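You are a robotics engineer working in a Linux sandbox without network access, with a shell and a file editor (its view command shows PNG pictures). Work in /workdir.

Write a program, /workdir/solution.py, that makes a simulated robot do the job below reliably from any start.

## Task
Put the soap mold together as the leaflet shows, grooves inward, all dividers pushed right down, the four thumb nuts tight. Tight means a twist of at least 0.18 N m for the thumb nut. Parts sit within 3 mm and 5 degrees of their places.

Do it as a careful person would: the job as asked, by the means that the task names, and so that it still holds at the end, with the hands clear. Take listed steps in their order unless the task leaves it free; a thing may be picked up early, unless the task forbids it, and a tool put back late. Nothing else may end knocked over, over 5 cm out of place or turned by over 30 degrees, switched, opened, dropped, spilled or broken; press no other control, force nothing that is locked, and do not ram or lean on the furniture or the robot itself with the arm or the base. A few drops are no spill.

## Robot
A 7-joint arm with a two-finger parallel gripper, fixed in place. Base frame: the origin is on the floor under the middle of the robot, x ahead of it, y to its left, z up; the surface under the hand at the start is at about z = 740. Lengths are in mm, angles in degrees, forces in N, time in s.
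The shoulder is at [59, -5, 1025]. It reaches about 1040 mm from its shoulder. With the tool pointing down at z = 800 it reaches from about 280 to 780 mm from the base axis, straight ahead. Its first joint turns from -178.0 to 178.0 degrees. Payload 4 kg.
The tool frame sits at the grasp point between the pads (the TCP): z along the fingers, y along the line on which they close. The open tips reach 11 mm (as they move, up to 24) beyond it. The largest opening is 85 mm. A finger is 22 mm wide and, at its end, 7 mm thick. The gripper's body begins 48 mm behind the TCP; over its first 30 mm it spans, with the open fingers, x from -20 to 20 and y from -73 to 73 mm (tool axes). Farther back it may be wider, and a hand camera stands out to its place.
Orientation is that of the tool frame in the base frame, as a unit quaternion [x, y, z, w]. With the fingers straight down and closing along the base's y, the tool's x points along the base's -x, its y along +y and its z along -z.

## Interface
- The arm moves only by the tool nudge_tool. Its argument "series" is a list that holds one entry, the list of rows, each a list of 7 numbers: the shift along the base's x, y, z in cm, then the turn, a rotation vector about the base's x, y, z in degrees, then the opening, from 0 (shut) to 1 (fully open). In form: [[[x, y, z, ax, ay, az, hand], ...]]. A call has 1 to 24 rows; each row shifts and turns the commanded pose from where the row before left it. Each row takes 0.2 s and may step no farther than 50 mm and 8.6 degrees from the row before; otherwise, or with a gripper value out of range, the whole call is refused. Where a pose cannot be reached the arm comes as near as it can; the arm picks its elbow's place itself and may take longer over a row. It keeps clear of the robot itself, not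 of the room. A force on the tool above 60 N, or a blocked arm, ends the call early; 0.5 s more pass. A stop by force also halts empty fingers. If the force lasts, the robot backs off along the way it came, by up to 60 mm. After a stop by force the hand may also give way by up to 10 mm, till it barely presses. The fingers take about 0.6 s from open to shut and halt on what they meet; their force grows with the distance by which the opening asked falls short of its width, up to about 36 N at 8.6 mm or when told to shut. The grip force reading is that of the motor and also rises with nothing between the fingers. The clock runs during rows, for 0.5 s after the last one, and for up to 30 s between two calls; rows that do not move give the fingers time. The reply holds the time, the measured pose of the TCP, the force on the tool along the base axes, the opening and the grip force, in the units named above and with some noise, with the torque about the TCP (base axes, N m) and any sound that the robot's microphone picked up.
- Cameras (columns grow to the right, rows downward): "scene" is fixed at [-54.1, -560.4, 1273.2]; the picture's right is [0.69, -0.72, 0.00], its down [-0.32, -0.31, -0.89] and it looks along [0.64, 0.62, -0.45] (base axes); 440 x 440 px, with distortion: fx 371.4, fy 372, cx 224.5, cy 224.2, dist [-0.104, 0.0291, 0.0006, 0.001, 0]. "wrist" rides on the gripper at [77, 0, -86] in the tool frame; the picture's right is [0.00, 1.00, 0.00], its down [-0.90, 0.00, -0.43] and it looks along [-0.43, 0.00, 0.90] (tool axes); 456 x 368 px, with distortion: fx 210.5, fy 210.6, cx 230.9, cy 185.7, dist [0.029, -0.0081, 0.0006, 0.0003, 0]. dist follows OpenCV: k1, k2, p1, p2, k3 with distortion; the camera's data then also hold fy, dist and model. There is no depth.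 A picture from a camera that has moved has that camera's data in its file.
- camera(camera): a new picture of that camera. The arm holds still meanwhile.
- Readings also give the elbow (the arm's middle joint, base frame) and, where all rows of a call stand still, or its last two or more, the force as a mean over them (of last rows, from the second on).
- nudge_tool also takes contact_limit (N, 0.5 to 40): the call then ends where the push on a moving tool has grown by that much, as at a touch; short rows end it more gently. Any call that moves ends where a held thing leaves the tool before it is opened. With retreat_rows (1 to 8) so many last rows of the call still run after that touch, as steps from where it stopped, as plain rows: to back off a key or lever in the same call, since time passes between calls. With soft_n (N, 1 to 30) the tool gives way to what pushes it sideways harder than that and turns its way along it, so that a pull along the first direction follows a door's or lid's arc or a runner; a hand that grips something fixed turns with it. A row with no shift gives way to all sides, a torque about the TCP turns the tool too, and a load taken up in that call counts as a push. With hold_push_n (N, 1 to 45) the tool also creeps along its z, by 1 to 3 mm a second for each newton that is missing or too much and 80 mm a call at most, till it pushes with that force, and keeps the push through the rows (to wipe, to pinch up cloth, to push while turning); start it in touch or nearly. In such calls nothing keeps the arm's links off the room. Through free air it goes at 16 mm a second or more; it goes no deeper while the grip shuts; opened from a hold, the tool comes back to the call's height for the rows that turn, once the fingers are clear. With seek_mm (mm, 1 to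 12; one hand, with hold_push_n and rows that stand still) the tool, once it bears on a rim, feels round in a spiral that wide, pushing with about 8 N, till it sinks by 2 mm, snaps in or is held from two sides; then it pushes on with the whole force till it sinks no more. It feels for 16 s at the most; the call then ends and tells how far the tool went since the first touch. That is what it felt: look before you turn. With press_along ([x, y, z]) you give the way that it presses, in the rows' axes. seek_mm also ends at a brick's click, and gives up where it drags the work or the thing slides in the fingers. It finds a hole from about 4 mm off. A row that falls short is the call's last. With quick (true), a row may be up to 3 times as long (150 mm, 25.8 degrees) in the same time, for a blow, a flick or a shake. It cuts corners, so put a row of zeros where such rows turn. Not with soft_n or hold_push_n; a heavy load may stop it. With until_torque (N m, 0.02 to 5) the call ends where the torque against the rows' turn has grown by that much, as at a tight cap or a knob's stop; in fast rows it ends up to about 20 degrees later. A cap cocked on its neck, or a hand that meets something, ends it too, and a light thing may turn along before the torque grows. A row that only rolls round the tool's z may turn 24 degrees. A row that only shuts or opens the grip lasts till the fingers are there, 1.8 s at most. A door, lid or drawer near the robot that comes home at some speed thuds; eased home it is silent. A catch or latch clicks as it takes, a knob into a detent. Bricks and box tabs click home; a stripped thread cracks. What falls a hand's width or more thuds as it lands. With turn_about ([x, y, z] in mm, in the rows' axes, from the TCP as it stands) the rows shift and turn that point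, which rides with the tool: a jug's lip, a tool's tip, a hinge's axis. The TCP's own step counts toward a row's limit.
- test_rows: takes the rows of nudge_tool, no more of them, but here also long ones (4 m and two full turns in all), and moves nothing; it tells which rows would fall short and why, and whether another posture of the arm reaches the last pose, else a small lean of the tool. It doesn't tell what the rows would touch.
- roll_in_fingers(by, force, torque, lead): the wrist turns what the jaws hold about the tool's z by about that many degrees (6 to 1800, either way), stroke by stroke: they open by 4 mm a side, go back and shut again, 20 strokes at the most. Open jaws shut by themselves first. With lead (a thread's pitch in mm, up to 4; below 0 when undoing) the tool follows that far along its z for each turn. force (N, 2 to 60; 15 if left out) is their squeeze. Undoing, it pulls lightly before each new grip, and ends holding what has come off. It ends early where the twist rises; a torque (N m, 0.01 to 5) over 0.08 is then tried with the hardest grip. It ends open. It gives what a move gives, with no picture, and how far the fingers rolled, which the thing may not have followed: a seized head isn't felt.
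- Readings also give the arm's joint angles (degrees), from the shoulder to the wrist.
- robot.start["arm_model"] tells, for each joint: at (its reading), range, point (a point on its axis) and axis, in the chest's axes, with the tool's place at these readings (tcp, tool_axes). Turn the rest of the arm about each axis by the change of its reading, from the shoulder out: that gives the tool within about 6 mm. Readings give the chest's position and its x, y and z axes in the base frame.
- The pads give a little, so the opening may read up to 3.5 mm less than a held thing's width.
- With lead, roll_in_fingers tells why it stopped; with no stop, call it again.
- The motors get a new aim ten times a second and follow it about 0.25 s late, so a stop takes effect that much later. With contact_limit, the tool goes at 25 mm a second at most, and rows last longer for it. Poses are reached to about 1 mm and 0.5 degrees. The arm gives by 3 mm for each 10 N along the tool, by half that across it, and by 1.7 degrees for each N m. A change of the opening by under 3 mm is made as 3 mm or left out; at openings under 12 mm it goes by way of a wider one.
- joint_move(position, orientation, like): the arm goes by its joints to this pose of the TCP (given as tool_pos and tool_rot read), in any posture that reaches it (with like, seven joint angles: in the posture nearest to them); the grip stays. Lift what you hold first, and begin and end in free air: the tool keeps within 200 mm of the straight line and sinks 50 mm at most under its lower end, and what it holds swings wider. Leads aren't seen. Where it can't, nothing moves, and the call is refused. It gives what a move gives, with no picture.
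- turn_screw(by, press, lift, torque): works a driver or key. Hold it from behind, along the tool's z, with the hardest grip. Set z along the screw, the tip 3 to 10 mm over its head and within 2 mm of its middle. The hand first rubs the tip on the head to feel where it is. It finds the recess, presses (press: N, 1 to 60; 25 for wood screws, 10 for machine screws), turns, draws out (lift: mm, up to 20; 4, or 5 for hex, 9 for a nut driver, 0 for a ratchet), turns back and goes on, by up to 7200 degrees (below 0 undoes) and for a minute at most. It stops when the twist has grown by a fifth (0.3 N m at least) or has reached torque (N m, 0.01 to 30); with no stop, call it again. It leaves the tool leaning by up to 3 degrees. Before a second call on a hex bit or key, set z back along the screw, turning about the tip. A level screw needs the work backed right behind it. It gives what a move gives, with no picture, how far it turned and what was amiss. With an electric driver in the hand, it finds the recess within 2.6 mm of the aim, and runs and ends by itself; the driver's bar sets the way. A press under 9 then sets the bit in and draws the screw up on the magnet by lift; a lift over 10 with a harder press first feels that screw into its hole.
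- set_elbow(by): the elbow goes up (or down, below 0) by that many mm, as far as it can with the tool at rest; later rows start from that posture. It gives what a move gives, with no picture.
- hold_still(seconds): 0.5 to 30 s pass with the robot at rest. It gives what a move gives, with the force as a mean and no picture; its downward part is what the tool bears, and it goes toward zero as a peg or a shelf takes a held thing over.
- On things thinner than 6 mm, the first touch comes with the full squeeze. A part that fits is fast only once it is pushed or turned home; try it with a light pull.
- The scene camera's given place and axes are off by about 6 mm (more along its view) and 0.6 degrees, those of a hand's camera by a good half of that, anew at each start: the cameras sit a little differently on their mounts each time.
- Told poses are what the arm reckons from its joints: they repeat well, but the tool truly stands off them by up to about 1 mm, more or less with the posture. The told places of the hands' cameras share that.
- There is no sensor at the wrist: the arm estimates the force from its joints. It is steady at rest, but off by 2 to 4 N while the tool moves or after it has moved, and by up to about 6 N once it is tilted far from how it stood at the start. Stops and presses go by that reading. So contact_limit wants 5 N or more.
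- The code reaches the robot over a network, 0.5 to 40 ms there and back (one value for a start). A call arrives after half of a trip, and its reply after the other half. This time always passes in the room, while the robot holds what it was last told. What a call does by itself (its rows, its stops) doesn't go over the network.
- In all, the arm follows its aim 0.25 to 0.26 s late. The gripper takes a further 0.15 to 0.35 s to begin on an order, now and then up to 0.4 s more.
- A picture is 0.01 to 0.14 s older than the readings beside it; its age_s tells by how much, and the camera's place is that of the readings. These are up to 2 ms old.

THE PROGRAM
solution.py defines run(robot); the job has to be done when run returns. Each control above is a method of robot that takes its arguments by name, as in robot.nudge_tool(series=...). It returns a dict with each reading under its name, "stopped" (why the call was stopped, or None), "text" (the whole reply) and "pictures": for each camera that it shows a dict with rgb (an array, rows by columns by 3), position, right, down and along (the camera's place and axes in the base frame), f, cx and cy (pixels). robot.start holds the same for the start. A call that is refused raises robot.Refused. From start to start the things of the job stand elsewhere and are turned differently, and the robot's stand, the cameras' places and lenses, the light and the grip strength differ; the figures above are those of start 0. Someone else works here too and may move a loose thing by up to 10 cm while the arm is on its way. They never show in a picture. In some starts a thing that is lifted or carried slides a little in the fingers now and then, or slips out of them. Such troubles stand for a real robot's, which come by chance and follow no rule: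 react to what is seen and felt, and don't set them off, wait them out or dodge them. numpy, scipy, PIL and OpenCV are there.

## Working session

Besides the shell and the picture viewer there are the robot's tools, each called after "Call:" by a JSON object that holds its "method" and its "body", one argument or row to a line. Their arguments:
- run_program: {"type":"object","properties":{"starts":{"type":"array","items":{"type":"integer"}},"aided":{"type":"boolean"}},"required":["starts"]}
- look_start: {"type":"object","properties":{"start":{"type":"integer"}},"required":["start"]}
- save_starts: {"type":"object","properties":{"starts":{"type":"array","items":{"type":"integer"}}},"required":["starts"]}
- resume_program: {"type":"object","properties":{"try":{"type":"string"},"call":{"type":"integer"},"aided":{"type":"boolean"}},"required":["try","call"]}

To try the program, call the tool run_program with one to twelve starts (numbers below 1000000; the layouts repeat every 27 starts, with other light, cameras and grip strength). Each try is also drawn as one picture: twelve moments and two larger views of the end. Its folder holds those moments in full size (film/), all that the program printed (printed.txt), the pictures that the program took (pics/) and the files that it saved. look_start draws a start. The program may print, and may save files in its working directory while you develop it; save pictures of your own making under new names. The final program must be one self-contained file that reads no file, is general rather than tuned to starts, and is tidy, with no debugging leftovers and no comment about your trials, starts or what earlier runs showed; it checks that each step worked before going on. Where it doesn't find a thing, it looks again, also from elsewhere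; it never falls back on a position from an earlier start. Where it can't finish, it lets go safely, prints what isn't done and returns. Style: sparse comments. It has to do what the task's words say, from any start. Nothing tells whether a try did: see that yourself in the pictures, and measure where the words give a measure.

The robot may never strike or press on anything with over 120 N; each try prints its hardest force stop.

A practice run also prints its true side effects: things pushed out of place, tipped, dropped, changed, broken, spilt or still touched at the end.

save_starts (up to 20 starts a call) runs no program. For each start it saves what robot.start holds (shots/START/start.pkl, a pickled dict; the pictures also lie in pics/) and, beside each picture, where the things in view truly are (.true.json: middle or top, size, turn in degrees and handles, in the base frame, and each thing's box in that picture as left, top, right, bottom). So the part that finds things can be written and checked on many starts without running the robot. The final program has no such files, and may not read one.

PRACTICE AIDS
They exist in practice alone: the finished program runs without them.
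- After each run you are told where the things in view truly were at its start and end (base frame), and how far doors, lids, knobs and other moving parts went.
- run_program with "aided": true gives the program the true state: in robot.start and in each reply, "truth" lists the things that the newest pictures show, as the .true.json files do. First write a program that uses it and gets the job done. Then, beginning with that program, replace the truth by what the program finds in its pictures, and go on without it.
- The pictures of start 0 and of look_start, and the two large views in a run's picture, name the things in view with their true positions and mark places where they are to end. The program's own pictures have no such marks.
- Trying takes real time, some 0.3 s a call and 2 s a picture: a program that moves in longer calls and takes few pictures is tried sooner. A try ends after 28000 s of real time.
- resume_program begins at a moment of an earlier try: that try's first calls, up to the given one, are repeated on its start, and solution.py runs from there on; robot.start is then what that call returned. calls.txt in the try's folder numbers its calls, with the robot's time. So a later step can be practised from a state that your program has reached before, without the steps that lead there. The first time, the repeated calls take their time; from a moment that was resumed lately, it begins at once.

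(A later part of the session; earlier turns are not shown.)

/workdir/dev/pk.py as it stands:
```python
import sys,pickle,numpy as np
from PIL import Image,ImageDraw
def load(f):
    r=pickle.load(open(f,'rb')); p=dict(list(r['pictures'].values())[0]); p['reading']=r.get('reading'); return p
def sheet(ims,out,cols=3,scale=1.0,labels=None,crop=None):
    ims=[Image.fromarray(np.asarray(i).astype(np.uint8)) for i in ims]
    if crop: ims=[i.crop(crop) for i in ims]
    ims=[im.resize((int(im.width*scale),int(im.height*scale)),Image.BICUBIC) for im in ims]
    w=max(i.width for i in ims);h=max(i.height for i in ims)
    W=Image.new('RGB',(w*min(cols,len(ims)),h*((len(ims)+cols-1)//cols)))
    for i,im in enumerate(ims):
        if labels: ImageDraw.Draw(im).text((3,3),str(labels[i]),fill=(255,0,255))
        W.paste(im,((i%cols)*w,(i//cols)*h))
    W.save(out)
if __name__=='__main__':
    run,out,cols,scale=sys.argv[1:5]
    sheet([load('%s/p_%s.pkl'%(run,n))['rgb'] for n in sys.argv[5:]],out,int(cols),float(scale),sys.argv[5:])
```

```bash
cd /workdir && sed -n 420,800p src/50_job.py
```

```text
                along = unit(np.cross(axis, T[:3, 1]))
                nut.T = pose(nut.T[:3, 3], np.c_[along, np.cross(axis, along), axis])
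                nut.slack = nut.slack if axis[2] > 0.99 else (2, 2, 2, 2, 2, 0)
                return Grasp(inv(nut.T) @ T, inv(nut.T) @ T, opening, 0)
        return None

    def pick(self, part, views, G):
        arm, shape = self.arm, part.shape
        out, span = way_out(part, part.T @ G.hand), span_of(shape, G.squared)
        by_edges, exact = abs(G.squared[2, 1]) > 0.5, np.allclose(G.hand, G.squared) and not fallen(part)
        arm.asked = max(G.opening, 50)
        self.go(shifted(part.T @ G.hand, 45 * out))
        view, again = self.look(), Part(shape, part.T)
        fit([view], [again], (2, 2, 0.5, 0.2, 0.2, 0.5), [p for p in self.scene if p is not part], (4, 2.5, 1.5), FIXED)
        log('  above', describe(again))  #DBG
        if again.support < min(0.5, 0.6 * part.support) and not fallen(part):
            raise Trouble(f'the {shape.name} is not where it was')
        fit(views + [view], [part], part.slack, self.scene, (3, 2, 1.5))
        part.T = arm.T @ inv(view.hand) @ part.T
        log('  found', describe(part))  #DBG
        arm.grip(G.opening)
        goal = part.T @ G.hand
        blocked = arm.move(shifted(goal, 36 * out), goal, step=12, contact_limit=12)
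        if not blocked:
            if by_edges and arm.slide(-6 * out, step=3, contact_limit=6):
                arm.slide(1.5 * out)
            arm.grip(0)
        rep(arm, '  gripped', goal)  #DBG
        if blocked or not span - 4.2 < arm.opening < (span + 2.2 if exact else G.opening - 5):
            arm.grip(G.opening)
            arm.move(shifted(goal, 45 * out), step=15)
            raise Trouble(f'the fingers did not get hold of the {shape.name}')
        self.loose.remove(part)
        self.held, self.origin, self.full_grip, self.span = part, part.T, inv(G.squared), span
        if shape.name in RACK_SLOTS and not fallen(part) and part.T[2, 3] < BOARD_Z + 4:
            self.homes[shape] = flat(*part.T[:2, 3], BOARD_Z, yaw_of(part.T))
        # the pads square the part and set it in the middle; only in their plane is it as it was seen
        self.grip = twist(untwist(inv(arm.T) @ goal) * (1, 0, 1, 0, 1, 0)) @ self.full_grip
        arm.slide(Z * 45, step=15)
        self.check_held()
        if abs(arm.T[2, 1]) > 0.1 and shape not in (BATTEN, NUT) and not by_edges:
            self.go(raised(flat(*part.T[:2, 3], TRAVEL_Z, yaw_of(part.T)) @ G.squared, 0))

    def check_held(self):
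        if self.held and self.arm.opening < max(1.5, self.span - 5):
            raise Dropped('a part slipped out of the fingers')

    def release(self, rise=50):
        arm, part = self.arm, self.held
        arm.slide(Z * max(0.0, arm.T[2, 3] - arm.aimed[2, 3] - 1))
        part.T, self.held = arm.T @ self.grip, None
        arm.grip(arm.opening + 12)
        arm.move(raised(arm.aimed, arm.aimed[2, 3] + rise), step=20)
        return part

    def free_places(self, shape, near, others):
        """Poses on the board with room for this shape and the fingers, the best first."""
        deep = int(170 - max(30, 0.4 * shape.length))
        spots = apply(self.board, [(x, y, 0) for x in range(-410, 411, 10)
                                   for y in range(-deep, min(deep, 100) + 1, 10)])
        spine = np.linspace(-0.5, 0.5, 9)[:, None] * (shape.length - shape.width) * self.board[:3, 1] + Z * 8
        room = np.min([gap(spots[:, None] + spine, p).min(1) + 10 * (p.shape is RACKS)
                       for p in others if p.shape is not BOARD], axis=0) - shape.width / 2
        cost = np.linalg.norm(spots - near, axis=1) + 40 * np.maximum(0, 35 - room)
        return [flat(*spots[i], yaw_of(self.board) + 90) for i in np.argsort(cost) if room[i] > 12]

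    def lay_down(self, place, slot=None):
        """Lowers the held part on to a place, or feels it into a rack's slot."""
        arm, shape = self.arm, self.held.shape
        self.go(shifted(place, Z * headroom(shape)) @ inv(self.grip))
        if not (slot and self.feel_in(slot, place, 0)):
            arm.slide(-Z * (self.height_over(place) + 6), step=5, contact_limit=7)
        rep(arm, '  laid down', place @ inv(self.grip))  #DBG
        part = self.release(headroom(shape) + 6)
        part.T = place
        self.loose.append(part)

    def handiest(self, places):
        """Of these poses for the held part, the one that suits the wrist best."""
        return min(places, key=lambda T: (not reachable(T @ inv(self.grip)), abs(lean_and_roll(T @ inv(self.grip))[1])))

    def put_back(self, near=None, keep_clear=()):
        """Frees the hand: the held part goes back to its rack, or on to a free place."""
        shape, near = self.held.shape, self.origin[:3, 3] if near is None else near
        if shape is not NUT and abs(self.grip[1, 2]) > 0.5:
            return self.lay_down(self.origin)
        if shape in self.homes:
            self.straighten()
            return self.lay_down(self.handiest(self.rack_places(shape)), Seat(shape, (0, 0, 0), None, [RAIL_H], 64))
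        turns, others = [pose(), HALF_TURN], self.obstacles() + list(keep_clear)
        if shape is NUT:
            hand = aim((0, 0, 0), 0, min(NUT_LEANS, key=lambda lean: unrest(self.grip, lean)))
            nut = hand @ self.grip
            lowest = min(apply(nut, NUT.points)[:, 2].min(),
                         apply(hand, [(x, 0, tip_length(NUT.width)) for x in (-11, 11)])[:, 2].min() - 1)
            nut = shifted(nut, -np.r_[apply(nut, Z * NUT_H / 2)[:2], lowest])
            turns = [flat(0, 0, 0, way) @ nut for way in (0, 40, -40)]
            log('  lay nut', tilt_of(nut), tilt_of(hand))  #DBG
        for place in self.free_places(shape, near, others):
            for T in (place @ R for R in turns):
                hand = T @ inv(self.grip)
                if (all(reachable(shifted(hand, Z * z), 705) for z in (0, 110))
                        and clearance(shifted(hand, Z * 4), shape.width + 12, others) > 3):
                    return self.lay_down(T)
        self.lay_down(self.origin)

    def graspable(self, part):
        if part.shape is NUT:
            return bool(self.plan_nut_grasp(part))
        grasps = list(top_grasps(part.shape)) if part.shape is BATTEN or not fallen(part) else list(edge_grasps(part))
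        return bool(self.plan_grasp(part, grasps if part.shape is BATTEN else [*grasps, *face_grasps(part)])[0])

    def mold_hand(self):
        """The hand around the near side, between the dividers."""
        hands = [self.seats[0].part.T @ grasp(SIDE, CROSS_X / 2, side, 0, 22) for side in (0, 180)]
        return min(hands, key=lambda T: abs(lean_and_roll(T)[1]))

    def way_apart(self, part):
        """A short shift of the mold, in its own frame, that leaves room to grasp a board beside it; may be None."""
        start, fixed = self.base.T, [Part(RACKS, self.board)] + [p for p in self.loose if p.shape is not NUT]
        if (part.shape is NUT or not self.seats[0].part or self.floor(middle(part)[:2]) > BOARD_Z
                or clearance(self.mold_hand(), SIDE.width + 18, [part]) < 2):
            return None
        for length, way in product((25, 45, 65), (-Y, -X, X)):
            self.shift_mold(start @ pose(length * way))
            rim = apply(self.base.T, BASE.points)
            free = (apply(inv(self.board), rim)[:, 1].min() > -185 and all(gap(rim, p).min() > 3 for p in fixed)
                    and self.graspable(part))
            self.shift_mold(start)
            if free:
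                return length * way
        return None

    def plan_push(self, part):
        """The shut hand behind the part, and a shift that makes the part graspable, or else freer and nearer."""
        others, start, options = self.obstacles(part), part.T, []
        for angle, aside in product(range(0, 360, 45 if part.shape is NUT else 90), (0, 0.35, -0.35)):
            if aside and (angle % 180 == 0 or part.shape is NUT):
                continue
            frame = flat(*middle(part)[:2], 0, yaw_of(start) + angle) @ flat(0, aside * part.shape.length, 0)
            points = apply(inv(frame) @ start, part.shape.points)
            points = points[np.abs(points[:, 1]) < 25]
            rear = points[points[:, 0] < points[:, 0].min() + 3]
            tip = apply(frame, (rear[:, 0].min() - 16, 0, rear[:, 2].min() + 2))
            cost = 150 * abs(aside) + 120 * sum(norm(tip - earlier) < 12 for earlier in self.pushes)
            tips = [aim(tip, yaw_of(frame) + side, lean) for lean in (0, 20, 35) for side in (0, 90, 180, 270)]
            hands = [shifted(T, Z * FINGER_HALF_WIDTH * abs(T[2, 0])) @ flat(0, 0, -tip_length(0)) for T in tips]
            for length in (15, 30, 50, 75, 100) + ((140, 190, 250) if angle % 180 == 0 else ()):
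                way = frame[:3, 0] * (length + 15)
                hands = [T for T in hands if self.has_room(shifted(T, way))
                         and all(reachable(shifted(T, by)) and clearance(shifted(T, by + 3 * Z), 0, others) > 1.5
                                 for by in (0 * Z, 45 * Z, way / 2, way))]
                moved = Part(part.shape, shifted(start, frame[:3, 0] * length))
                overhangs = apply(inv(self.board), core(moved))[:, 1].min() < -180
                if not hands or overhangs or any(overlap(moved, p) for p in others):
                    break
                part.T = moved.T
                done, part.T = self.graspable(part), start
                room = min(gap(core(moved), p).min() for p in others if p.shape not in (BOARD, RACKS))
                far = max(0, norm(middle(moved)[:2]) - 600)
                rest = 0.4 * length if done else 350 + far - 2 * min(room, 50) - 0.2 * length
                options.append((cost + rest + self.whim(), tip, hands[0], way))
                if done:
                    break
        if not options:
            raise Trouble(f'the {part.shape.name} lies where the fingers cannot get at it')
        return min(options, key=lambda o: o[0])[1:]

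    def push(self, part):
        arm, (tip, T, way) = self.arm, self.plan_push(part)
        self.pushes.append(tip)
        arm.asked = 0.0
        self.go(shifted(T, Z * 45))
        log('  PUSH', describe(part), way, untwist(T))  #DBG
        if arm.move(shifted(T, -Z * 6), step=5, contact_limit=6):
            arm.slide(Z * 1.2)
        start, ahead = arm.T, unit(way)
        for rise in (0, 3, 3):
            arm.slide(rise * (Z - ahead))
            if not arm.slide(ahead * (min(norm(way), 155) - (arm.T - start)[:3, 3] @ ahead), step=5, contact_limit=15):
                break
        moved = norm((arm.T - start)[:2, 3])
        rep(arm, '  pushed %.0f' % moved, T)  #DBG
        part.T = shifted(part.T, ahead * max(0, moved - 6))
        arm.slide(-4 * ahead)
        arm.slide(Z * 50, step=15)
        self.check_mold()

    def ready(self, part, views, near=None, keep_clear=()):
        """Brings a part that cannot be taken as it lies one step nearer to standing freely."""
        shape, place = part.shape, None
        if shape is NUT:
            G = self.plan_nut_grasp(part)
        elif shape is BATTEN:
            G = self.plan_grasp(part, aslant_grasps())[0] or self.plan_grasp(part, top_grasps(shape))[0]
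        else:
            G = None if fallen(part) else self.plan_grasp(part, top_grasps(shape, SKEWS), self.rack_places(shape))[0]
            G = G or self.plan_grasp(part, face_grasps(part), self.rack_places(shape))[0]
        if not G and fallen(part) and shape is not BATTEN:
            places = (list(islice(self.perches(part), 3)) if self.seats[0].part else
                      [T @ laid_flat(part) for T in self.free_places(shape, middle(part), self.obstacles(part))[:60:4]])
            G, place = self.plan_grasp(part, edge_grasps(part), places) if places else (None, None)
        log('  READY', describe(part), G and (untwist(G.hand), G.opening, G.cost), place is not None)  #DBG
        if not G:
            way = self.way_apart(part)
            return self.push(part) if way is None else self.drag_mold(way)
        self.pick(part, views, G)
        if place is None:
            self.put_back(near, keep_clear)
        else:
            self.lay_down(place)

    def pull_needed(self):
        """How far the mold has to come toward the robot for the hand to stand upright over every stud."""
        for pull in range(0, 250, 2):
            studs = apply(self.base.T, [(x, y - pull, STUD_TOP + 40) for x, y in STUDS])
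            if (all(norm(wrist_of(aim(p))) < (724 if pull == 0 else 719) for p in studs)
                    and apply(inv(self.board), studs)[:, 1].max() < (145 if pull == 0 else 130)):
                return pull
        raise Trouble('the mold stands out of reach')

    def bring_near(self):
        pull = self.pull_needed()
        if pull:
            self.drag_mold(-Y * pull)

    def drag_mold(self, way):
        """Clears nuts out of the way and drags the mold by its near side; the way is given in the mold's frame."""
        arm, swept = self.arm, Part(BASE, self.base.T @ pose(way))
        log('DRAG', way)  #DBG
        for _ in range(8):
            nuts = [p for p in self.loose if p.shape is NUT and gap(middle(p), swept) < NUT_R + 14]
            if not nuts:
                break
            self.ready(*self.inspect(nuts[0]), None, [swept])
        self.check_mold()
        T, arm.asked = self.mold_hand(), SIDE.width + 18
        self.go(shifted(T, Z * 40))
        if arm.move(T, step=12, contact_limit=12):
            raise Trouble('the fingers met something beside the near side')
        arm.grip(0)
        start = arm.T
        arm.slide(self.base.T[:3, :3] @ (way + 5 * unit(way)), step=6)
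        rep(arm, '  pulled', arm.aimed)  #DBG
        self.shift_mold(shifted(self.base.T, (arm.T - start)[:3, 3] * [1, 1, 0]))
        arm.move(arm.T)
        arm.grip(SIDE.width + 18)
        arm.slide(Z * 50, step=20)
        self.check_mold()

    # ------------------------------------------------------------ seating

    def aim_of(self, seat, like):
        """The seat's pose, taken from the parts that it engages, and turned the way of `like`."""
        T = self.base.T @ seat.T
        holders = {END: (SIDE, [(s * END_X, 5, 0) for s in (-1, 1)]),
                   LONG: (END, [(s * LONG_Y, 1.5, 0) for s in (-1, 1)]),
                   CROSS: (LONG, [(s * CROSS_X, 0, 0) for s in (-1, 0, 1)])}
        if seat.shape in holders:
            shape, marks = holders[seat.shape]
            a, b = (min(apply(p.T, np.add(marks, Z * 0.8 * WALL_H)), key=lambda w: norm(w - T[:3, 3]))
                    for p in self.placed if p.shape is shape)
            skew = wrap(2 * (heading(b - a) - yaw_of(T))) / 2
            T = flat(*(a + b)[:2] / 2, T[2, 3], yaw_of(T) + skew * (0.3 if seat.shape is CROSS else 1))
        if seat.shape is SIDE:
            T = T @ flat(0, -0.3, 0)
        if seat.shape is NUT:
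            return flat(*T[:3, 3], heading(T[:3, 3] - SHOULDER))
        return T if T[:3, 0] @ like[:3, 0] > 0 else T @ HALF_TURN

    def rest_of(self, seat, goal):
        return shifted(goal, (self.base.T @ seat.T)[:3, :3] @ seat.rest)

    def hover(self, seat, like):
        """Brings the held part over its rest and checks that the mold is there; gives the seat's pose."""
        for _ in range(4):
            goal = self.aim_of(seat, like)
            if not reachable(shifted(goal, Z * (seat.rims[0] + 5)) @ inv(self.grip), 732):
                raise Trouble('the mold has been moved out of reach')
            T = shifted(self.rest_of(seat, goal), Z * headroom(seat.shape)) @ inv(self.grip)
            self.go(raised(T, 0), max(TRAVEL_Z, T[2, 3]))
            view = self.look_with_part()
            log('   true', truth_of(TRUE_NAME[seat.shape], self.held.T[:3, 3]), 'mine', middle(self.held))  #DBG
            if self.mold_stayed(view):
                return goal
            self.check_mold()
        raise Trouble('the mold keeps moving')

    def look_with_part(self):
        """Takes a picture, and corrects the grip if it shows a side or batten clearly elsewhere in the fingers."""
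        view = self.look()
        if self.held.shape not in (SIDE, BATTEN):
            return view
        pinch, tries, view.carried = self.pinch(), [], []
        for angle, along in product((0, -6, 6, -12, 12), (0, -8, 8, -16, 16)):
            tries.append(Part(self.held.shape, self.held.T @ pose(pinch, turn(Y * angle)) @ pose(along * X - pinch)))
            fit([view], tries[-1:], (6, 0.3, 3, 0.3, 4, 0.3), (), (7, 4, 2.5, 1.5), FIXED)
            if tries[0].support > 0.65:
                break
        best = max(tries, key=lambda p: p.support * min(1, p.seen / (tries[0].seen + 1)))
        off, view.carried = untwist(inv(self.held.T) @ best.T), [best]
        log('   in hand %.2f %.2f' % (tries[0].support, best.support), off)  #DBG
        if best.support > 0.7 and (abs(off[0]) > 2.5 or abs(off[4]) > 5):
            self.grip = self.grip @ twist(off * (1, 0, 1, 0, 1, 0))
            log('   MISGRIP')  #DBG
        return view

    def pinch(self):
        """The middle of the pads' hold, in the held part's frame."""
        shape, hand = self.held.shape, inv(self.grip)
        z = shape.height - min(16, shape.height / 2)
        return hand[:3, 3] + hand[:3, 2] * (z - hand[2, 3]) / hand[2, 2]

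    def pivot(self, angle):
        """Takes into account that the held part has turned between the pads."""
        self.grip = self.grip @ pose(self.pinch(), turn(Y * angle)) @ pose(-self.pinch())

    def settle(self, rest):
        """Presses the held part level on a rest, which tells how it sits in the fingers; mends a slid grip."""
        arm, shape = self.arm, self.held.shape
        for _ in range(3):
            T = rest @ inv(self.grip)
            arm.move(shifted(T, Z * min(arm.aimed[2, 3] - T[2, 3], headroom(shape) - 5)))
            touched = arm.move(shifted(T, -Z * 10), step=5, contact_limit=10)
            self.check_held()
            if not touched:
                return False
            arm.slide(-Z * 6, step=3)
            x = untwist(inv(arm.T @ self.grip) @ rest)
            self.pivot(x[4])
            self.grip = self.grip @ flat(0, 0, rest[2, 3] - (arm.T @ self.grip)[2, 3])
            slid = (inv(self.grip) - inv(self.full_grip))[2, 3]
            log('   settle', x, 'slid %.1f' % slid, 'F', arm.force)  #DBG
            arm.move(shifted(arm.T, -Z * 0.5))
            if -3.5 < slid < min(10, shape.height / 3):
                arm.slide(Z * 5)
                return True
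            arm.grip(max(shape.width + 6, 12.5))
            arm.slide(-Z * (slid - 1), step=5, contact_limit=8)
            arm.grip(0)
            self.grip = self.grip @ flat(0, 0, rest[2, 3] - (arm.T @ self.grip)[2, 3])
            log('   REGRIP', arm.opening)  #DBG
            self.check_held()
            arm.slide(Z * 5)
        return False

    def straighten(self):
        """Levels the held part lengthwise on the near side's top."""
        rest = self.handiest([self.base.T @ flat(0, -STUD_Y, BASE_H + WALL_H, yaw) for yaw in (0, 180)])
        self.go(shifted(rest, Z * headroom(self.held.shape)) @ inv(self.grip))
        return self.settle(rest)

    def lags(self, tip):
        """How much higher than commanded the held part's two tips are."""
        tips = apply(self.grip, [(tip, 0, 0), (-tip, 0, 0)])
        return (apply(self.arm.T, tips) - apply(self.arm.aimed, tips))[:, 2]

    def height_over(self, goal):
        return (self.arm.T @ self.grip)[2, 3] - goal[2, 3]

    def feel_in(self, seat, goal, first, shove=0.0):
        """Feels one tip after the other past each rim and pushes the part home; tells whether it went.

        Once the first tip is in its groove it is drawn against the bottom, by shove more than should be needed.
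        """
        arm, tip = self.arm, seat.tip
        along, across, heights = 0.0, np.zeros(2), np.full(2, seat.rims[0] + 4.0)

        def hand(dx=0.0, dy=0.0):
            sway = across + dy
            slope = np.degrees(np.array([0, heights[1] - heights[0], sway[0] - sway[1]]) / (2 * tip))
            return goal @ pose((along + dx, sway.mean(), heights.mean()), turn(slope)) @ inv(self.grip)

        def passes(i, rim, path):
            swing = [(0, 0)] * 3 + (GROOVE_SWING if seat.lead else HOLE_SWING) + [(0, 0)] * 2
            descent = np.r_[2, 2, np.linspace(-1.2, -3.3, len(swing) - 2)]
            for moves in (zip(descent, swing), [(-min(6.0, rim - 1), (0, 0))]):
                for height, (dx, dy) in moves:
                    heights[i] = rim + height
                    path.append(hand(dx, dy if seat.lead else dy * np.eye(2)[i]))
                arm.follow(path)
```

```bash
cd /workdir && sed -n 800,1142p src/50_job.py
```

```text
                arm.follow(path)
                path, lag = [], self.lags(tip)[i]
                log('    feel', rim, i, height, np.array([along, across[i]]), 'lag', self.lags(tip), 'F', arm.force)  #DBG
                if lag > 1.6:
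                    lever_arm, yielded = (1 - 2 * i) * tip - self.pinch()[0], max(0.0, -height - lag - 0.6)
                    self.pivot(-np.degrees(0.7 * yielded * lever_arm / max(abs(lever_arm), tip) ** 2))
                    return False
            return True

        def sinks(rim, rock):
            if rock:
                heights[:] = self.height_over(goal) - 2.5
                arm.follow([hand(0, rock * np.sin(a) * np.array([1, -1])) for a in np.arange(17) * np.pi / 4])
            for depth in (9, 12):
                heights[:] = max(rim - depth, 1)
                arm.follow([hand()])
            log('    step %.1f' % heights[0], 'rock', rock, 'lag', self.lags(tip), 'F', arm.force)  #DBG
            return self.lags(tip).max() < 2.6

        arm.move(shifted(arm.aimed, Z * max(0.0, hand()[2, 3] - arm.aimed[2, 3])), hand(), step=15)
        for rim in seat.rims:
            heights[:] = rim + 2.5
            if arm.move(hand(), step=5, contact_limit=10):
                return False
            for i in (first, 1 - first):
                away = 2 * i - 1
                centre = (along + away * (seat.lead if i == first else 2 * seat.lead + shove), across[i])
                for back, aside in GROOVE_FEELERS if seat.lead else HOLE_FEELERS[:None if rim == seat.rims[0] else 13]:
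                    heights[i] = rim + 2
                    lifted = hand()
                    along, across[i] = centre[0] + back * away, centre[1] + aside
                    if passes(i, rim, [lifted]):
                        break
                else:
                    return False
            along -= (seat.lead + shove / 2) * away
            if not any(sinks(rim, rock) for rock in ((0, 3.5) if rim > seat.rims[-1] else (0,))):
                return False
        centre = (along, across.copy())
        for back, aside in WIGGLES if seat.shape is CROSS else WIGGLES[:4]:
            heights[:] = self.height_over(goal) + 2 * bool(back or aside)
            along, across = centre[0] + back, centre[1] + aside
            arm.follow([hand()] * 2)
            heights[:] = -4
            arm.move(hand(), step=3, contact_limit=11)
            log('    sink', (back, aside), 'level %.1f' % self.height_over(goal), 'lag', self.lags(tip), 'F', arm.force)  #DBG
            if self.height_over(goal) < 3:
                arm.move(shifted(arm.T, -Z * 10), step=3)
                log('    press', 'level %.1f' % self.height_over(goal), 'lag', self.lags(tip), 'F', arm.force)  #DBG
                if self.height_over(goal) < 1.5:
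                    return True
        return False

    def feel_on(self, seat, goal):
        """Feels the held nut over the stud's tip and down to the thread; tells whether it went."""
        arm, rim = self.arm, seat.rims[0]

        def hand(offset, height):
            return goal @ flat(*offset, height) @ inv(self.grip)

        last = (0, 0)
        arm.move(shifted(arm.aimed, Z * (rim + 4 - self.height_over(goal))), hand(last, rim + 4), step=15)
        for offset in HOLE_FEELERS:
            arm.follow([hand(last, rim + 2)] + [hand(offset, rim + z) for z in (2, 2, -1, -4)])
            last = offset
            log('    feel nut', np.array(offset), 'level %.1f' % self.height_over(goal), 'F', arm.force)  #DBG
            if self.height_over(goal) < rim - 2.2:
                arm.move(hand(offset, THREAD_H - 3), step=2)
                log('    thread', 'level %.1f' % self.height_over(goal), 'F', arm.force)  #DBG
                if self.height_over(goal) < THREAD_H + 2:
                    return True
        return False

    def shake_down(self, goal):
        """Nudges a part that hangs on the studs to and fro between open fingers; tells whether it slid down."""
        arm = self.arm
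        arm.move(arm.T)
        for along in (1.2, -2.4, 1.2, 0):
            arm.grip(self.span + 4)
            sweep = np.linspace(3, 6.5, 21) * np.sin(np.arange(21) * np.pi / 4)
            arm.follow([shifted(arm.aimed, goal[:3, 1] * aside) for aside in sweep])
            if self.held.shape is BATTEN:
                return True
            arm.grip(0)
            log('   SHAKE', arm.opening)  #DBG
            if arm.opening < self.span - 5:
                return True
            arm.slide(goal[:3, 0] * along)
        return False

    def withdraw(self, seat, goal):
        """Lifts the held part straight out of its seat; tells whether it came away without the mold."""
        arm, low, rise = self.arm, self.arm.T, seat.rims[0] + 25 - self.height_over(goal)
        for sway in (0, 1.5, 3):
            steps = np.linspace(0, rise, int(abs(rise) / (3 if sway else 8)) + 2)
            arm.follow([shifted(low, Z * z + goal[:3, 1] * sway * np.sin(z / 2)) for z in steps])
            if seat.shape is NUT or self.mold_lies(self.look_with_part()):
                return True
            log('   HOOKED')  #DBG
            arm.move(shifted(low, -Z * 2), step=5)
        return False

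    def insert(self, seat, like):
        """Brings the held part into its seat, a nut only on to its thread; gives the seat's pose.

        A part that has stuck on its way down is left there, to be pressed home.
        """
        for attempt in range(4):
            level = attempt > 0 and seat.shape in (END, CROSS) and self.straighten()
            goal = self.hover(seat, like)
            first = int(attempt + ((goal @ inv(self.grip))[:3, 0] @ goal[:3, 0] < 0)) % 2
            shove = attempt * (seat.shape in (END, LONG))
            felt = level or self.settle(self.rest_of(seat, goal))
            if felt and (self.feel_on(seat, goal) if seat.shape is NUT else self.feel_in(seat, goal, first, shove)):
                return goal
            log('   FAILED', truth_of(TRUE_NAME[seat.shape], self.held.T[:3, 3]), 'mine', middle(self.held))  #DBG
            self.check_held()
            on_studs = felt and len(seat.rims) > 1 and self.height_over(goal) < seat.rims[1] + 4
            if on_studs and self.shake_down(goal) or not self.withdraw(seat, goal):
                return goal
            self.check_mold()
        raise Trouble(f'the {seat.shape.name} does not go in')

    def press_down(self, seat):
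        """Presses on a placed part with the fingertips; gives how far it still stands above its seat."""
        arm, shape, excess = self.arm, seat.shape, []
        arm.asked = 0.0
        for x in (0,) if shape is NUT else (-0.3 * shape.length, 0.3 * shape.length):
            top = apply(self.base.T @ seat.T, (x, 0, shape.height))
            T = aim(top + Z * (tip_length(0) - 1), heading(top))
            self.go(raised(shifted(T, Z * 30), 0), 890)
            arm.move(shifted(T, -Z * 5), step=5, contact_limit=10)
            arm.slide(-Z * 8, step=3)
            excess.append(arm.T[2, 3] - T[2, 3])
            arm.slide(Z * 35)
        log('  PRESS', shape.name, np.array(excess))  #DBG
        return max(excess)

    def verify(self, newest):
        """Presses down whatever looks high; the newest part counts as loose again if it stays so or faces out."""
        views, part, fault = self.check_mold(), newest.part, None
        for seat in self.seats:
            if seat.part and seat.shape is not NUT and (
                    self.excess(seat) > 2 or part.support < 0.5 if seat is newest else self.excess(seat) > 3.5):
                if self.press_down(seat) > SEATED and seat is newest:
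                    fault = 'is not right down'
        if (part.shape.notches and facing(part, views, self.scene) < 0
                and facing(part, views + self.mold_views(110, 985), self.scene) < -0.06):
            part.T, fault = part.T @ HALF_TURN, 'has its grooves outward'
        if fault:
            self.loose.append(part)
            newest.part = None
            raise Trouble(f'the {part.shape.name} {fault}')

    # ------------------------------------------------------------ nuts

    def nut_hand(self, seat, height, roll=0.0):
        """The hand around a nut that is this high over its seat, with the fingertips clear of the batten."""
        p = np.r_[seat.part.T[:2, 3], (self.base.T @ seat.T)[2, 3] + height + 6 + tip_length(NUT.width) - 1]
        return aim(p, heading(p - SHOULDER) + roll)

    def cinch(self, seat, height):
        """Turns a nut on with the hardest grip; tells whether it became so tight that the pads slipped.

        The fingers part as they climb a corner of the nut, which takes about twice the twist asked for.
        """
        arm, openings, slipped = self.arm, [], 0
        arm.move(self.nut_hand(seat, height, 75))
        arm.grip(0)
        if arm.opening < NUT.width - 6:
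            seat.part = None
            raise Dropped('a nut is not on its stud')
        while len(openings) < 30 and slipped < 7 and not arm.spin(-5):
            openings.append(arm.opening)
            slipped += bool(slipped or arm.opening > min(openings) + 1.15)
        log('  cinch', slipped, openings, 'yaw', self.look() and truth_of('thumb nut', seat.part.T[:3, 3]))  #DBG
        arm.grip(NUT.width + 10)
        return slipped == 7

    def screw(self, seat, height, loose=True):
        """Runs the nut between the fingers down from this height; tells whether it came tight at the bottom."""
        arm, tight = self.arm, False
        for _ in range(8):
            if loose:
                rolled, stop = arm.roll(720, TORQUE)
                height -= rolled / 360
                loose = not stop and height > 0.05
                arm.slide(Z * (self.nut_hand(seat, max(0.0, height)) - arm.aimed)[2, 3])
            else:
                tight = self.cinch(seat, max(0.0, height))
                if tight or height < -2:
                    break
                height, loose = height - 0.4, True
        log('  screwed', height, tight)  #DBG
        arm.move(raised(arm.aimed, arm.aimed[2, 3] + 40), step=20)
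        return tight and height < SEATED

    def tighten(self, seat):
        """Feels whether a nut is on its stud, right down and tight, and makes it so."""
        arm = self.arm
        for attempt in range(4):
            height = max(0.0, self.press_down(seat))
            arm.asked = NUT.width + 14
            T = self.nut_hand(seat, height)
            self.go(shifted(T, Z * 25), 890)
            if arm.move(T, step=8, contact_limit=10):
                raise Trouble('the fingers met something beside a nut')
            if attempt > 1 and height > SEATED:
                height -= arm.roll(-432, 2 * TORQUE)[0] / 360
            if self.screw(seat, height, attempt > 1):
                return
        raise Trouble('a nut does not come tight')

    # ------------------------------------------------------------ steps

    def next_loose(self, seat):
        """The part to take for this seat: first what lies on the mold, then what has fallen and can be raised."""
        goal = self.base.T @ seat.T

        def rank(part):
            clear = (np.abs(apply(inv(self.base.T), core(part))[:, :2]) > (160, 115)).any(1).all()
            flipped = part.shape is END and part.T[:3, 0] @ goal[:3, 0] < 0
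            distance = norm((part.T - goal)[:3, 3]) + 5 * self.whim()
            return clear, fallen(part) != bool(self.seats[0].part), flipped, distance

        for looks in range(4):
            parts = [p for p in self.loose if p.shape is seat.shape]
            if parts and self.board is not None and (looks or self.missing(seat.shape) <= 0):
                return min(parts, key=rank)
            if looks < 3:
                self.survey()
        raise Trouble(f'no {seat.shape.name} is in sight')

    def fetch(self, seat):
        """Picks up a part for this seat; gives the pose in which it is to go there."""
        part, goal = self.next_loose(seat), self.base.T @ seat.T
        for _ in range(6):
            part, views = self.inspect(part)
            if part.shape is NUT:
                G, way = self.plan_nut_grasp(part), goal
            else:
                G, way = self.plan_grasp(part, top_grasps(part.shape),
                                         [goal] if part.shape in (SIDE, END) else [goal, goal @ HALF_TURN])
            if not G:
                self.ready(part, views, goal[:3, 3])
                part = part if self.seats[0].part else self.next_loose(seat)
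                continue
            log('  plan', untwist(G.hand @ inv(aim((0, 0, 0)))), G.opening)  #DBG
            self.pick(part, views, G)
            if part.shape is not NUT or unrest(self.grip, 0) < 2.5:
                return way
            self.put_back()
        raise Trouble(f'the {seat.shape.name} cannot be taken')

    def fill(self, seat):
        if self.seats[0].part:
            self.bring_near()
        goal = self.insert(seat, self.fetch(seat))
        if seat.shape is NUT:
            seat.part, self.held = self.held, None
            seat.part.T = goal
            keep_job(self, 'nut')  #DBG
            if not self.screw(seat, THREAD_H):
                self.check_mold()
                self.tighten(seat)
        else:
            seat.part = self.release()
            seat.part.T = goal
        self.verify(seat)

    def free_hand(self):
        """Lays down what is held and lifts the hand clear."""
        arm = self.arm
        if self.held:
            self.put_back()
        arm.grip(max(arm.asked, arm.opening + 10))
        arm.move(raised(arm.aimed, TRAVEL_Z), step=20)

    def recover(self, trouble):
        """Frees the hand and looks for what has fallen; fallen parts that keep failing are looked for anew."""
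        lost, self.held = (self.held, None) if isinstance(trouble, Dropped) else (None, self.held)
        last = lost and self.arm.T @ self.grip
        self.free_hand()
        self.check_mold()
        if lost:
            self.find_dropped(lost.shape, last)
        elif self.attempt in (3, 5):
            self.loose = [p for p in self.loose if not fallen(p)]

    def assemble(self):
        """Fills the seats in their order and then goes over the nuts once more."""
        troubles, trouble = Counter(), None
        while self.untested:
            seat = next((s for s in self.seats if not s.part), self.untested[0])
            log('=== seat', self.seats.index(seat), seat.shape.name, 'call', self.arm.robot.calls, self.arm.reading['joint angles'])  #DBG
            keep_job(self, '%d_%d' % (self.seats.index(seat), self.arm.robot.calls))  #DBG
            self.attempt = troubles[seat]
            try:
                if trouble:
                    self.recover(trouble)
                    trouble = None
                if seat.part:
                    self.bring_near()
                    self.tighten(seat)
                    self.check_mold()
                    self.untested.remove(seat)
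                else:
                    self.fill(seat)
            except (Trouble, ValueError) as error:
                log('RETRY', error, '' if isinstance(error, Trouble) else traceback.format_exc())  #DBG
                trouble, troubles[seat] = error, self.attempt + 1
                if self.attempt > 6:
                    raise

    def give_up(self):
        """Lets go: on a free place if it can, else on whatever is underneath."""
        try:
            self.free_hand()
        except Trouble:
            if self.held:
                self.arm.slide(Z * (TABLE_Z - self.arm.aimed[2, 3]), step=5, contact_limit=7)
            self.held = None
            self.free_hand()

    def undone(self):
        empty = Counter(s.shape.name for s in self.seats if not s.part)
        steps = [f'{count} x {name} to put in' for name, count in empty.items()]
        return steps + [f'{len(self.untested)} x nut to make tight']


def run(robot):
    robot = Spy(robot)  #DBG
    job = Job(robot)
    try:
        job.find_base()
        job.survey()
        job.assemble()
        print('The mold is assembled and its four nuts are tight.')
    except Exception as error:
        log('TROUBLE', traceback.format_exc())  #DBG
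        print(f'Stopped: {error}. Not done: {", ".join(job.undone())}.')
        with suppress(Exception):
            job.give_up()
```

```bash
cd /workdir && cat dev/tidy.py dev/env.py dev/tl.py dev/pv.py /tmp/a.py; sed -n 296,306p src/50_job.py | head -0; grep -n "self.base = calibrate" -B3 -A6 src/50_job.py
```

```text
exec(open('/workdir/dev/env.py').read())
# offline replay of a tidy-build run from its pics (needs shots/START/start.pkl)
class Replay:
    def __init__(s,run):
        s.run='runs/'+run;s.start=pickle.load(open('shots/%s/start.pkl'%run.split('start')[1],'rb'))
        s.job=Job(s);s.told=s.job.arm.mount.copy()
        s.ns=sorted(int(os.path.basename(f).split('_')[0]) for f in glob.glob(s.run+'/pics/*_wrist.json'))[1:]
    def view(s,n,opening=85):
        d=json.load(open('%s/pics/%03d_wrist.json'%(s.run,n)));d['rgb']=np.array(Image.open('%s/pics/%03d_wrist.png'%(s.run,n)).convert('RGB'))
        u,_,vt=np.linalg.svd(np.array([d[k] for k in ('right','down','along')],float).T)
        v=View(d,pose(d['position'],u@vt)@inv(s.told),opening,s.job.arm.mount);v.soft*=s.job.white;return v
    def base(s):
        it=iter(s.ns);j=s.job
        j.look=lambda:s.view(next(it));j.go=lambda *a:None;j.arm.unfold=lambda *a:None
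        j.find_base();j.survey()
import glob,sys,os,json
os.chdir('/workdir');sys.path.insert(0,'dev')
for f in sorted(glob.glob(''+os.environ.get('SRC','src')+'/[0-8]*.py'))+['dev/dbg.py','dev/draw.py']: exec(compile(open(f).read(),f,'exec'))
from pk import sheet
from PIL import Image
BYNAME={s.name:s for s in (BASE,SIDE,END,LONG,CROSS,BATTEN,NUT)}
def loadv(run,n,mount=None):
    d=pickle.load(open('%s/v%03d.pkl'%(run,n),'rb'))
    v=View(dict(rgb=cv2.imdecode(d['jpg'],1),f=d['focal'][0],fy=d['focal'][1],cx=d['centre'][0],cy=d['centre'][1],dist=d['dist']),d['hand'],85,d['mount'] if mount is None else mount)
    v.gripper.boxes=d['gripper'];v.carried=[Part(BYNAME[k],T) for k,T in d['carried']];v.soft*=d.get('white',1);v.truth=d['truth'];return v
import sys,json,glob,os,numpy as np
# timeline of a tidy-build run: tl.py run from to (picture numbers); prints pic/call/time
run='/workdir/runs/'+sys.argv[1];a,b=int(sys.argv[2]),int(sys.argv[3])
calls=[l.split() for l in open(run+'/calls.txt') if 'camera' in l]
fs=sorted(glob.glob(run+'/pics/*_wrist.json'),key=lambda f:int(os.path.basename(f).split('_')[0]))[1:]
print(len(calls),len(fs))
for f,c in zip(fs,calls):
    n=int(os.path.basename(f).split('_')[0])
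    if a<=n<=b:
        d=json.load(open(f));p=np.array(d['position']);al=np.array(d['along']);hit=p+al*(770-p[2])/al[2]
        print('p%d c%s %ss'%(n,c[0],c[1]),*p.round().astype(int),'->',*hit[:2].round().astype(int),end=' | ')
import sys,cv2
sys.path.insert(0,'/workdir/dev')
from pk import sheet
# pv.py cols scale run n,n,n
r='/workdir/runs/'+sys.argv[3];ns=sys.argv[4].split(',')
sheet([cv2.imread('%s/pics/%03d_wrist.png'%(r,int(n)))[:,:,::-1].copy() for n in ns],'/workdir/v/a.png',int(sys.argv[1]),float(sys.argv[2]),ns)
exec(open('/workdir/dev/tidy.py').read())
LOGF[0]=True
R=Replay('039_start51');R.base();j=R.job
for s in j.seats: s.part=Part(s.shape,j.base.T@s.T)
j.loose=[];j.shift_mold(flat(644,67,749,-90))
for ns in ((939,941),(1061,1063),(1065,1067),(1076,1078),(1197,1199)):
    views=[R.view(n) for n in ns];j.mold_views=lambda *a:views
    print(ns)
    try: j.check_mold()
    except Trouble as e: print(e)
154-                self.go(raised(aim(rough.T[:3, 3] * [1, 1, 0] + offset, side, lean), 0), 880)
155-                views.append(self.look())
156-            before = self.arm.mount.copy()  #DBG
157:            self.base = calibrate(views, rough)
158-            log('base', describe(self.base), 'mount', untwist(inv(before) @ self.arm.mount))  #DBG
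159-            if self.base.support > 0.5:
160-                break
161-        if self.base.support < 0.35:
162-            raise Trouble('the base could not be measured')
163-        self.base.T = flat(*self.base.T[:3, 3], yaw_of(self.base.T))
```

```bash
cd /workdir && python dev/tl.py 039_start57 560 620 2>&1 | tail -130
```

```text
220 220
p572 c523 885.6s 516 268 981 -> 738 259 | p574 c525 890.0s 621 199 1058 -> 541 182 | p577 c527 891.8s 618 78 1057 -> 537 69 | p579 c529 898.8s 512 202 939 -> 754 195 | p590 c540 912.8s 570 190 988 -> 569 188 | p592 c542 914.6s 567 74 988 -> 566 72 | p594 c544 918.3s 566 135 1019 -> 565 133 | p596 c546 919.9s 616 194 1018 -> 615 190 | p598 c548 921.5s 566 250 1019 -> 565 247 | p600 c550 923.1s 515 191 1018 -> 515 189 | p603 c552 955.2s 552 162 973 -> 552 160 | p605 c554 957.8s 615 229 973 -> 614 228 | p607 c556 960.5s 552 161 974 -> 551 159 | p609 c558 963.2s 615 229 973 -> 613 227 | p611 c560 965.4s 538 159 1048 -> 537 156 | p613 c562 966.9s 601 226 1049 -> 600 224 | p615 c564 968.8s 552 161 973 -> 551 159 | p617 c566 971.4s 615 229 974 -> 615 227 | 
```

```bash
cd /workdir && cat runs/039_start57/printed.txt; python dev/tl.py 039_start57 400 572 2>&1 | tail -130; python dev/pv.py 4 0.8 039_start57 590,592,594,596,603,605,611,613
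```

```text
Stopped: the batten is not where it was. Not done: 2 x batten to put in, 4 x nut to put in, 4 x nut to make tight.
220 220
p406 c365 582.5s 565 188 989 -> 564 188 | p409 c367 584.3s 563 72 988 -> 562 72 | p411 c369 589.4s 595 -178 974 -> 593 -177 | p413 c371 591.8s 546 -243 973 -> 544 -243 | p415 c373 595.6s 686 -221 914 -> 617 -218 | p421 c379 605.1s 691 90 976 -> 592 92 | p443 c400 633.8s 562 72 989 -> 560 73 | p445 c402 635.6s 564 189 989 -> 563 189 | p447 c404 641.3s 540 567 973 -> 538 566 | p449 c406 643.7s 599 594 974 -> 598 592 | p451 c408 648.0s 596 618 924 -> 636 621 | p458 c414 658.7s 596 199 973 -> 650 198 | p513 c467 758.1s 550 266 992 -> 689 262 | p516 c469 762.7s 617 198 1058 -> 538 183 | p518 c471 764.5s 616 75 1058 -> 535 70 | p520 c473 771.5s 540 200 953 -> 702 197 | p572 c523 885.6s 516 268 981 -> 738 259 | 
```

View /workdir/v/a.png

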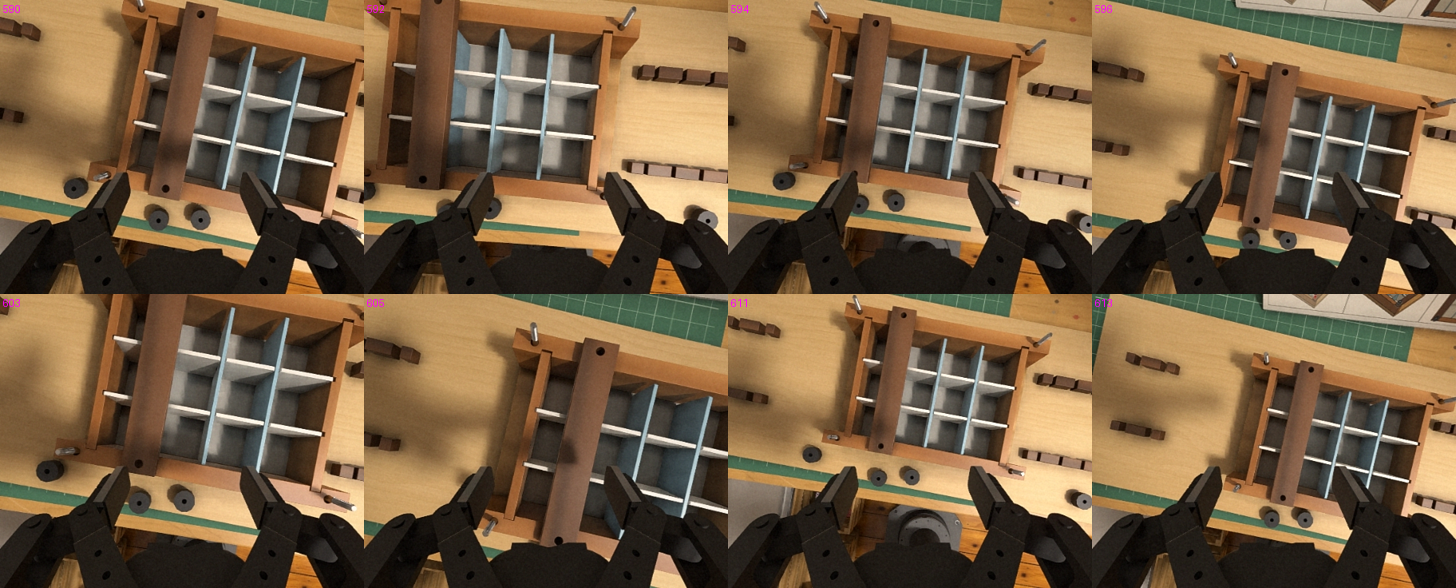

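```bash
cd /workdir && wc -l runs/039_start57/calls.txt; tail -50 runs/039_start57/calls.txt | cut -c1-150; ls runs/039_start57 runs/039_start57/film; ls runs/039_start57/pics | tail -5
```

```text
812 runs/039_start57/calls.txt
763 1345.2 s nudge_tool
764 1345.3 s camera
765 1346.6 s nudge_tool
766 1346.7 s camera
767 1348.5 s nudge_tool
768 1348.6 s camera
769 1351.1 s nudge_tool
770 1351.2 s camera
771 1352.0 s nudge_tool
772 1353.4 s nudge_tool
773 1354.7 s nudge_tool
774 1354.8 s camera
775 1356.5 s nudge_tool
776 1356.6 s camera
777 1360.1 s nudge_tool
778 1360.1 s camera
779 1361.9 s nudge_tool
780 1361.9 s camera
781 1364.1 s nudge_tool
782 1364.1 s camera
783 1366.0 s nudge_tool
784 1366.0 s camera
785 1367.7 s nudge_tool
786 1367.7 s camera
787 1369.5 s nudge_tool
788 1369.5 s camera
789 1371.8 s nudge_tool
790 1371.8 s camera
791 1374.0 s nudge_tool
792 1374.0 s camera
793 1375.9 s nudge_tool
794 1376.0 s camera
795 1408.7 s nudge_tool
796 1408.7 s camera
797 1411.3 s nudge_tool
798 1411.3 s camera
799 1414.0 s nudge_tool
800 1414.0 s camera
801 1416.7 s nudge_tool
802 1416.7 s camera
803 1419.0 s nudge_tool
804 1419.0 s camera
805 1420.3 s nudge_tool
806 1420.4 s camera
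807 1422.3 s nudge_tool
808 1422.3 s camera
809 1424.9 s nudge_tool
810 1424.9 s camera
811 1425.7 s nudge_tool
812 1427.1 s nudge_tool
runs/039_start57:
calls.txt
film
film.png
pics
printed.txt
solution.py

runs/039_start57/film:
00_0s.png
01_48s.png
02_109s.png
03_175s.png
04_243s.png
05_341s.png
06_474s.png
07_649s.png
08_847s.png
09_1061s.png
10_1261s.png
11_1427s.png
864_wrist.png
866_wrist.json
866_wrist.png
868_wrist.json
868_wrist.png
```

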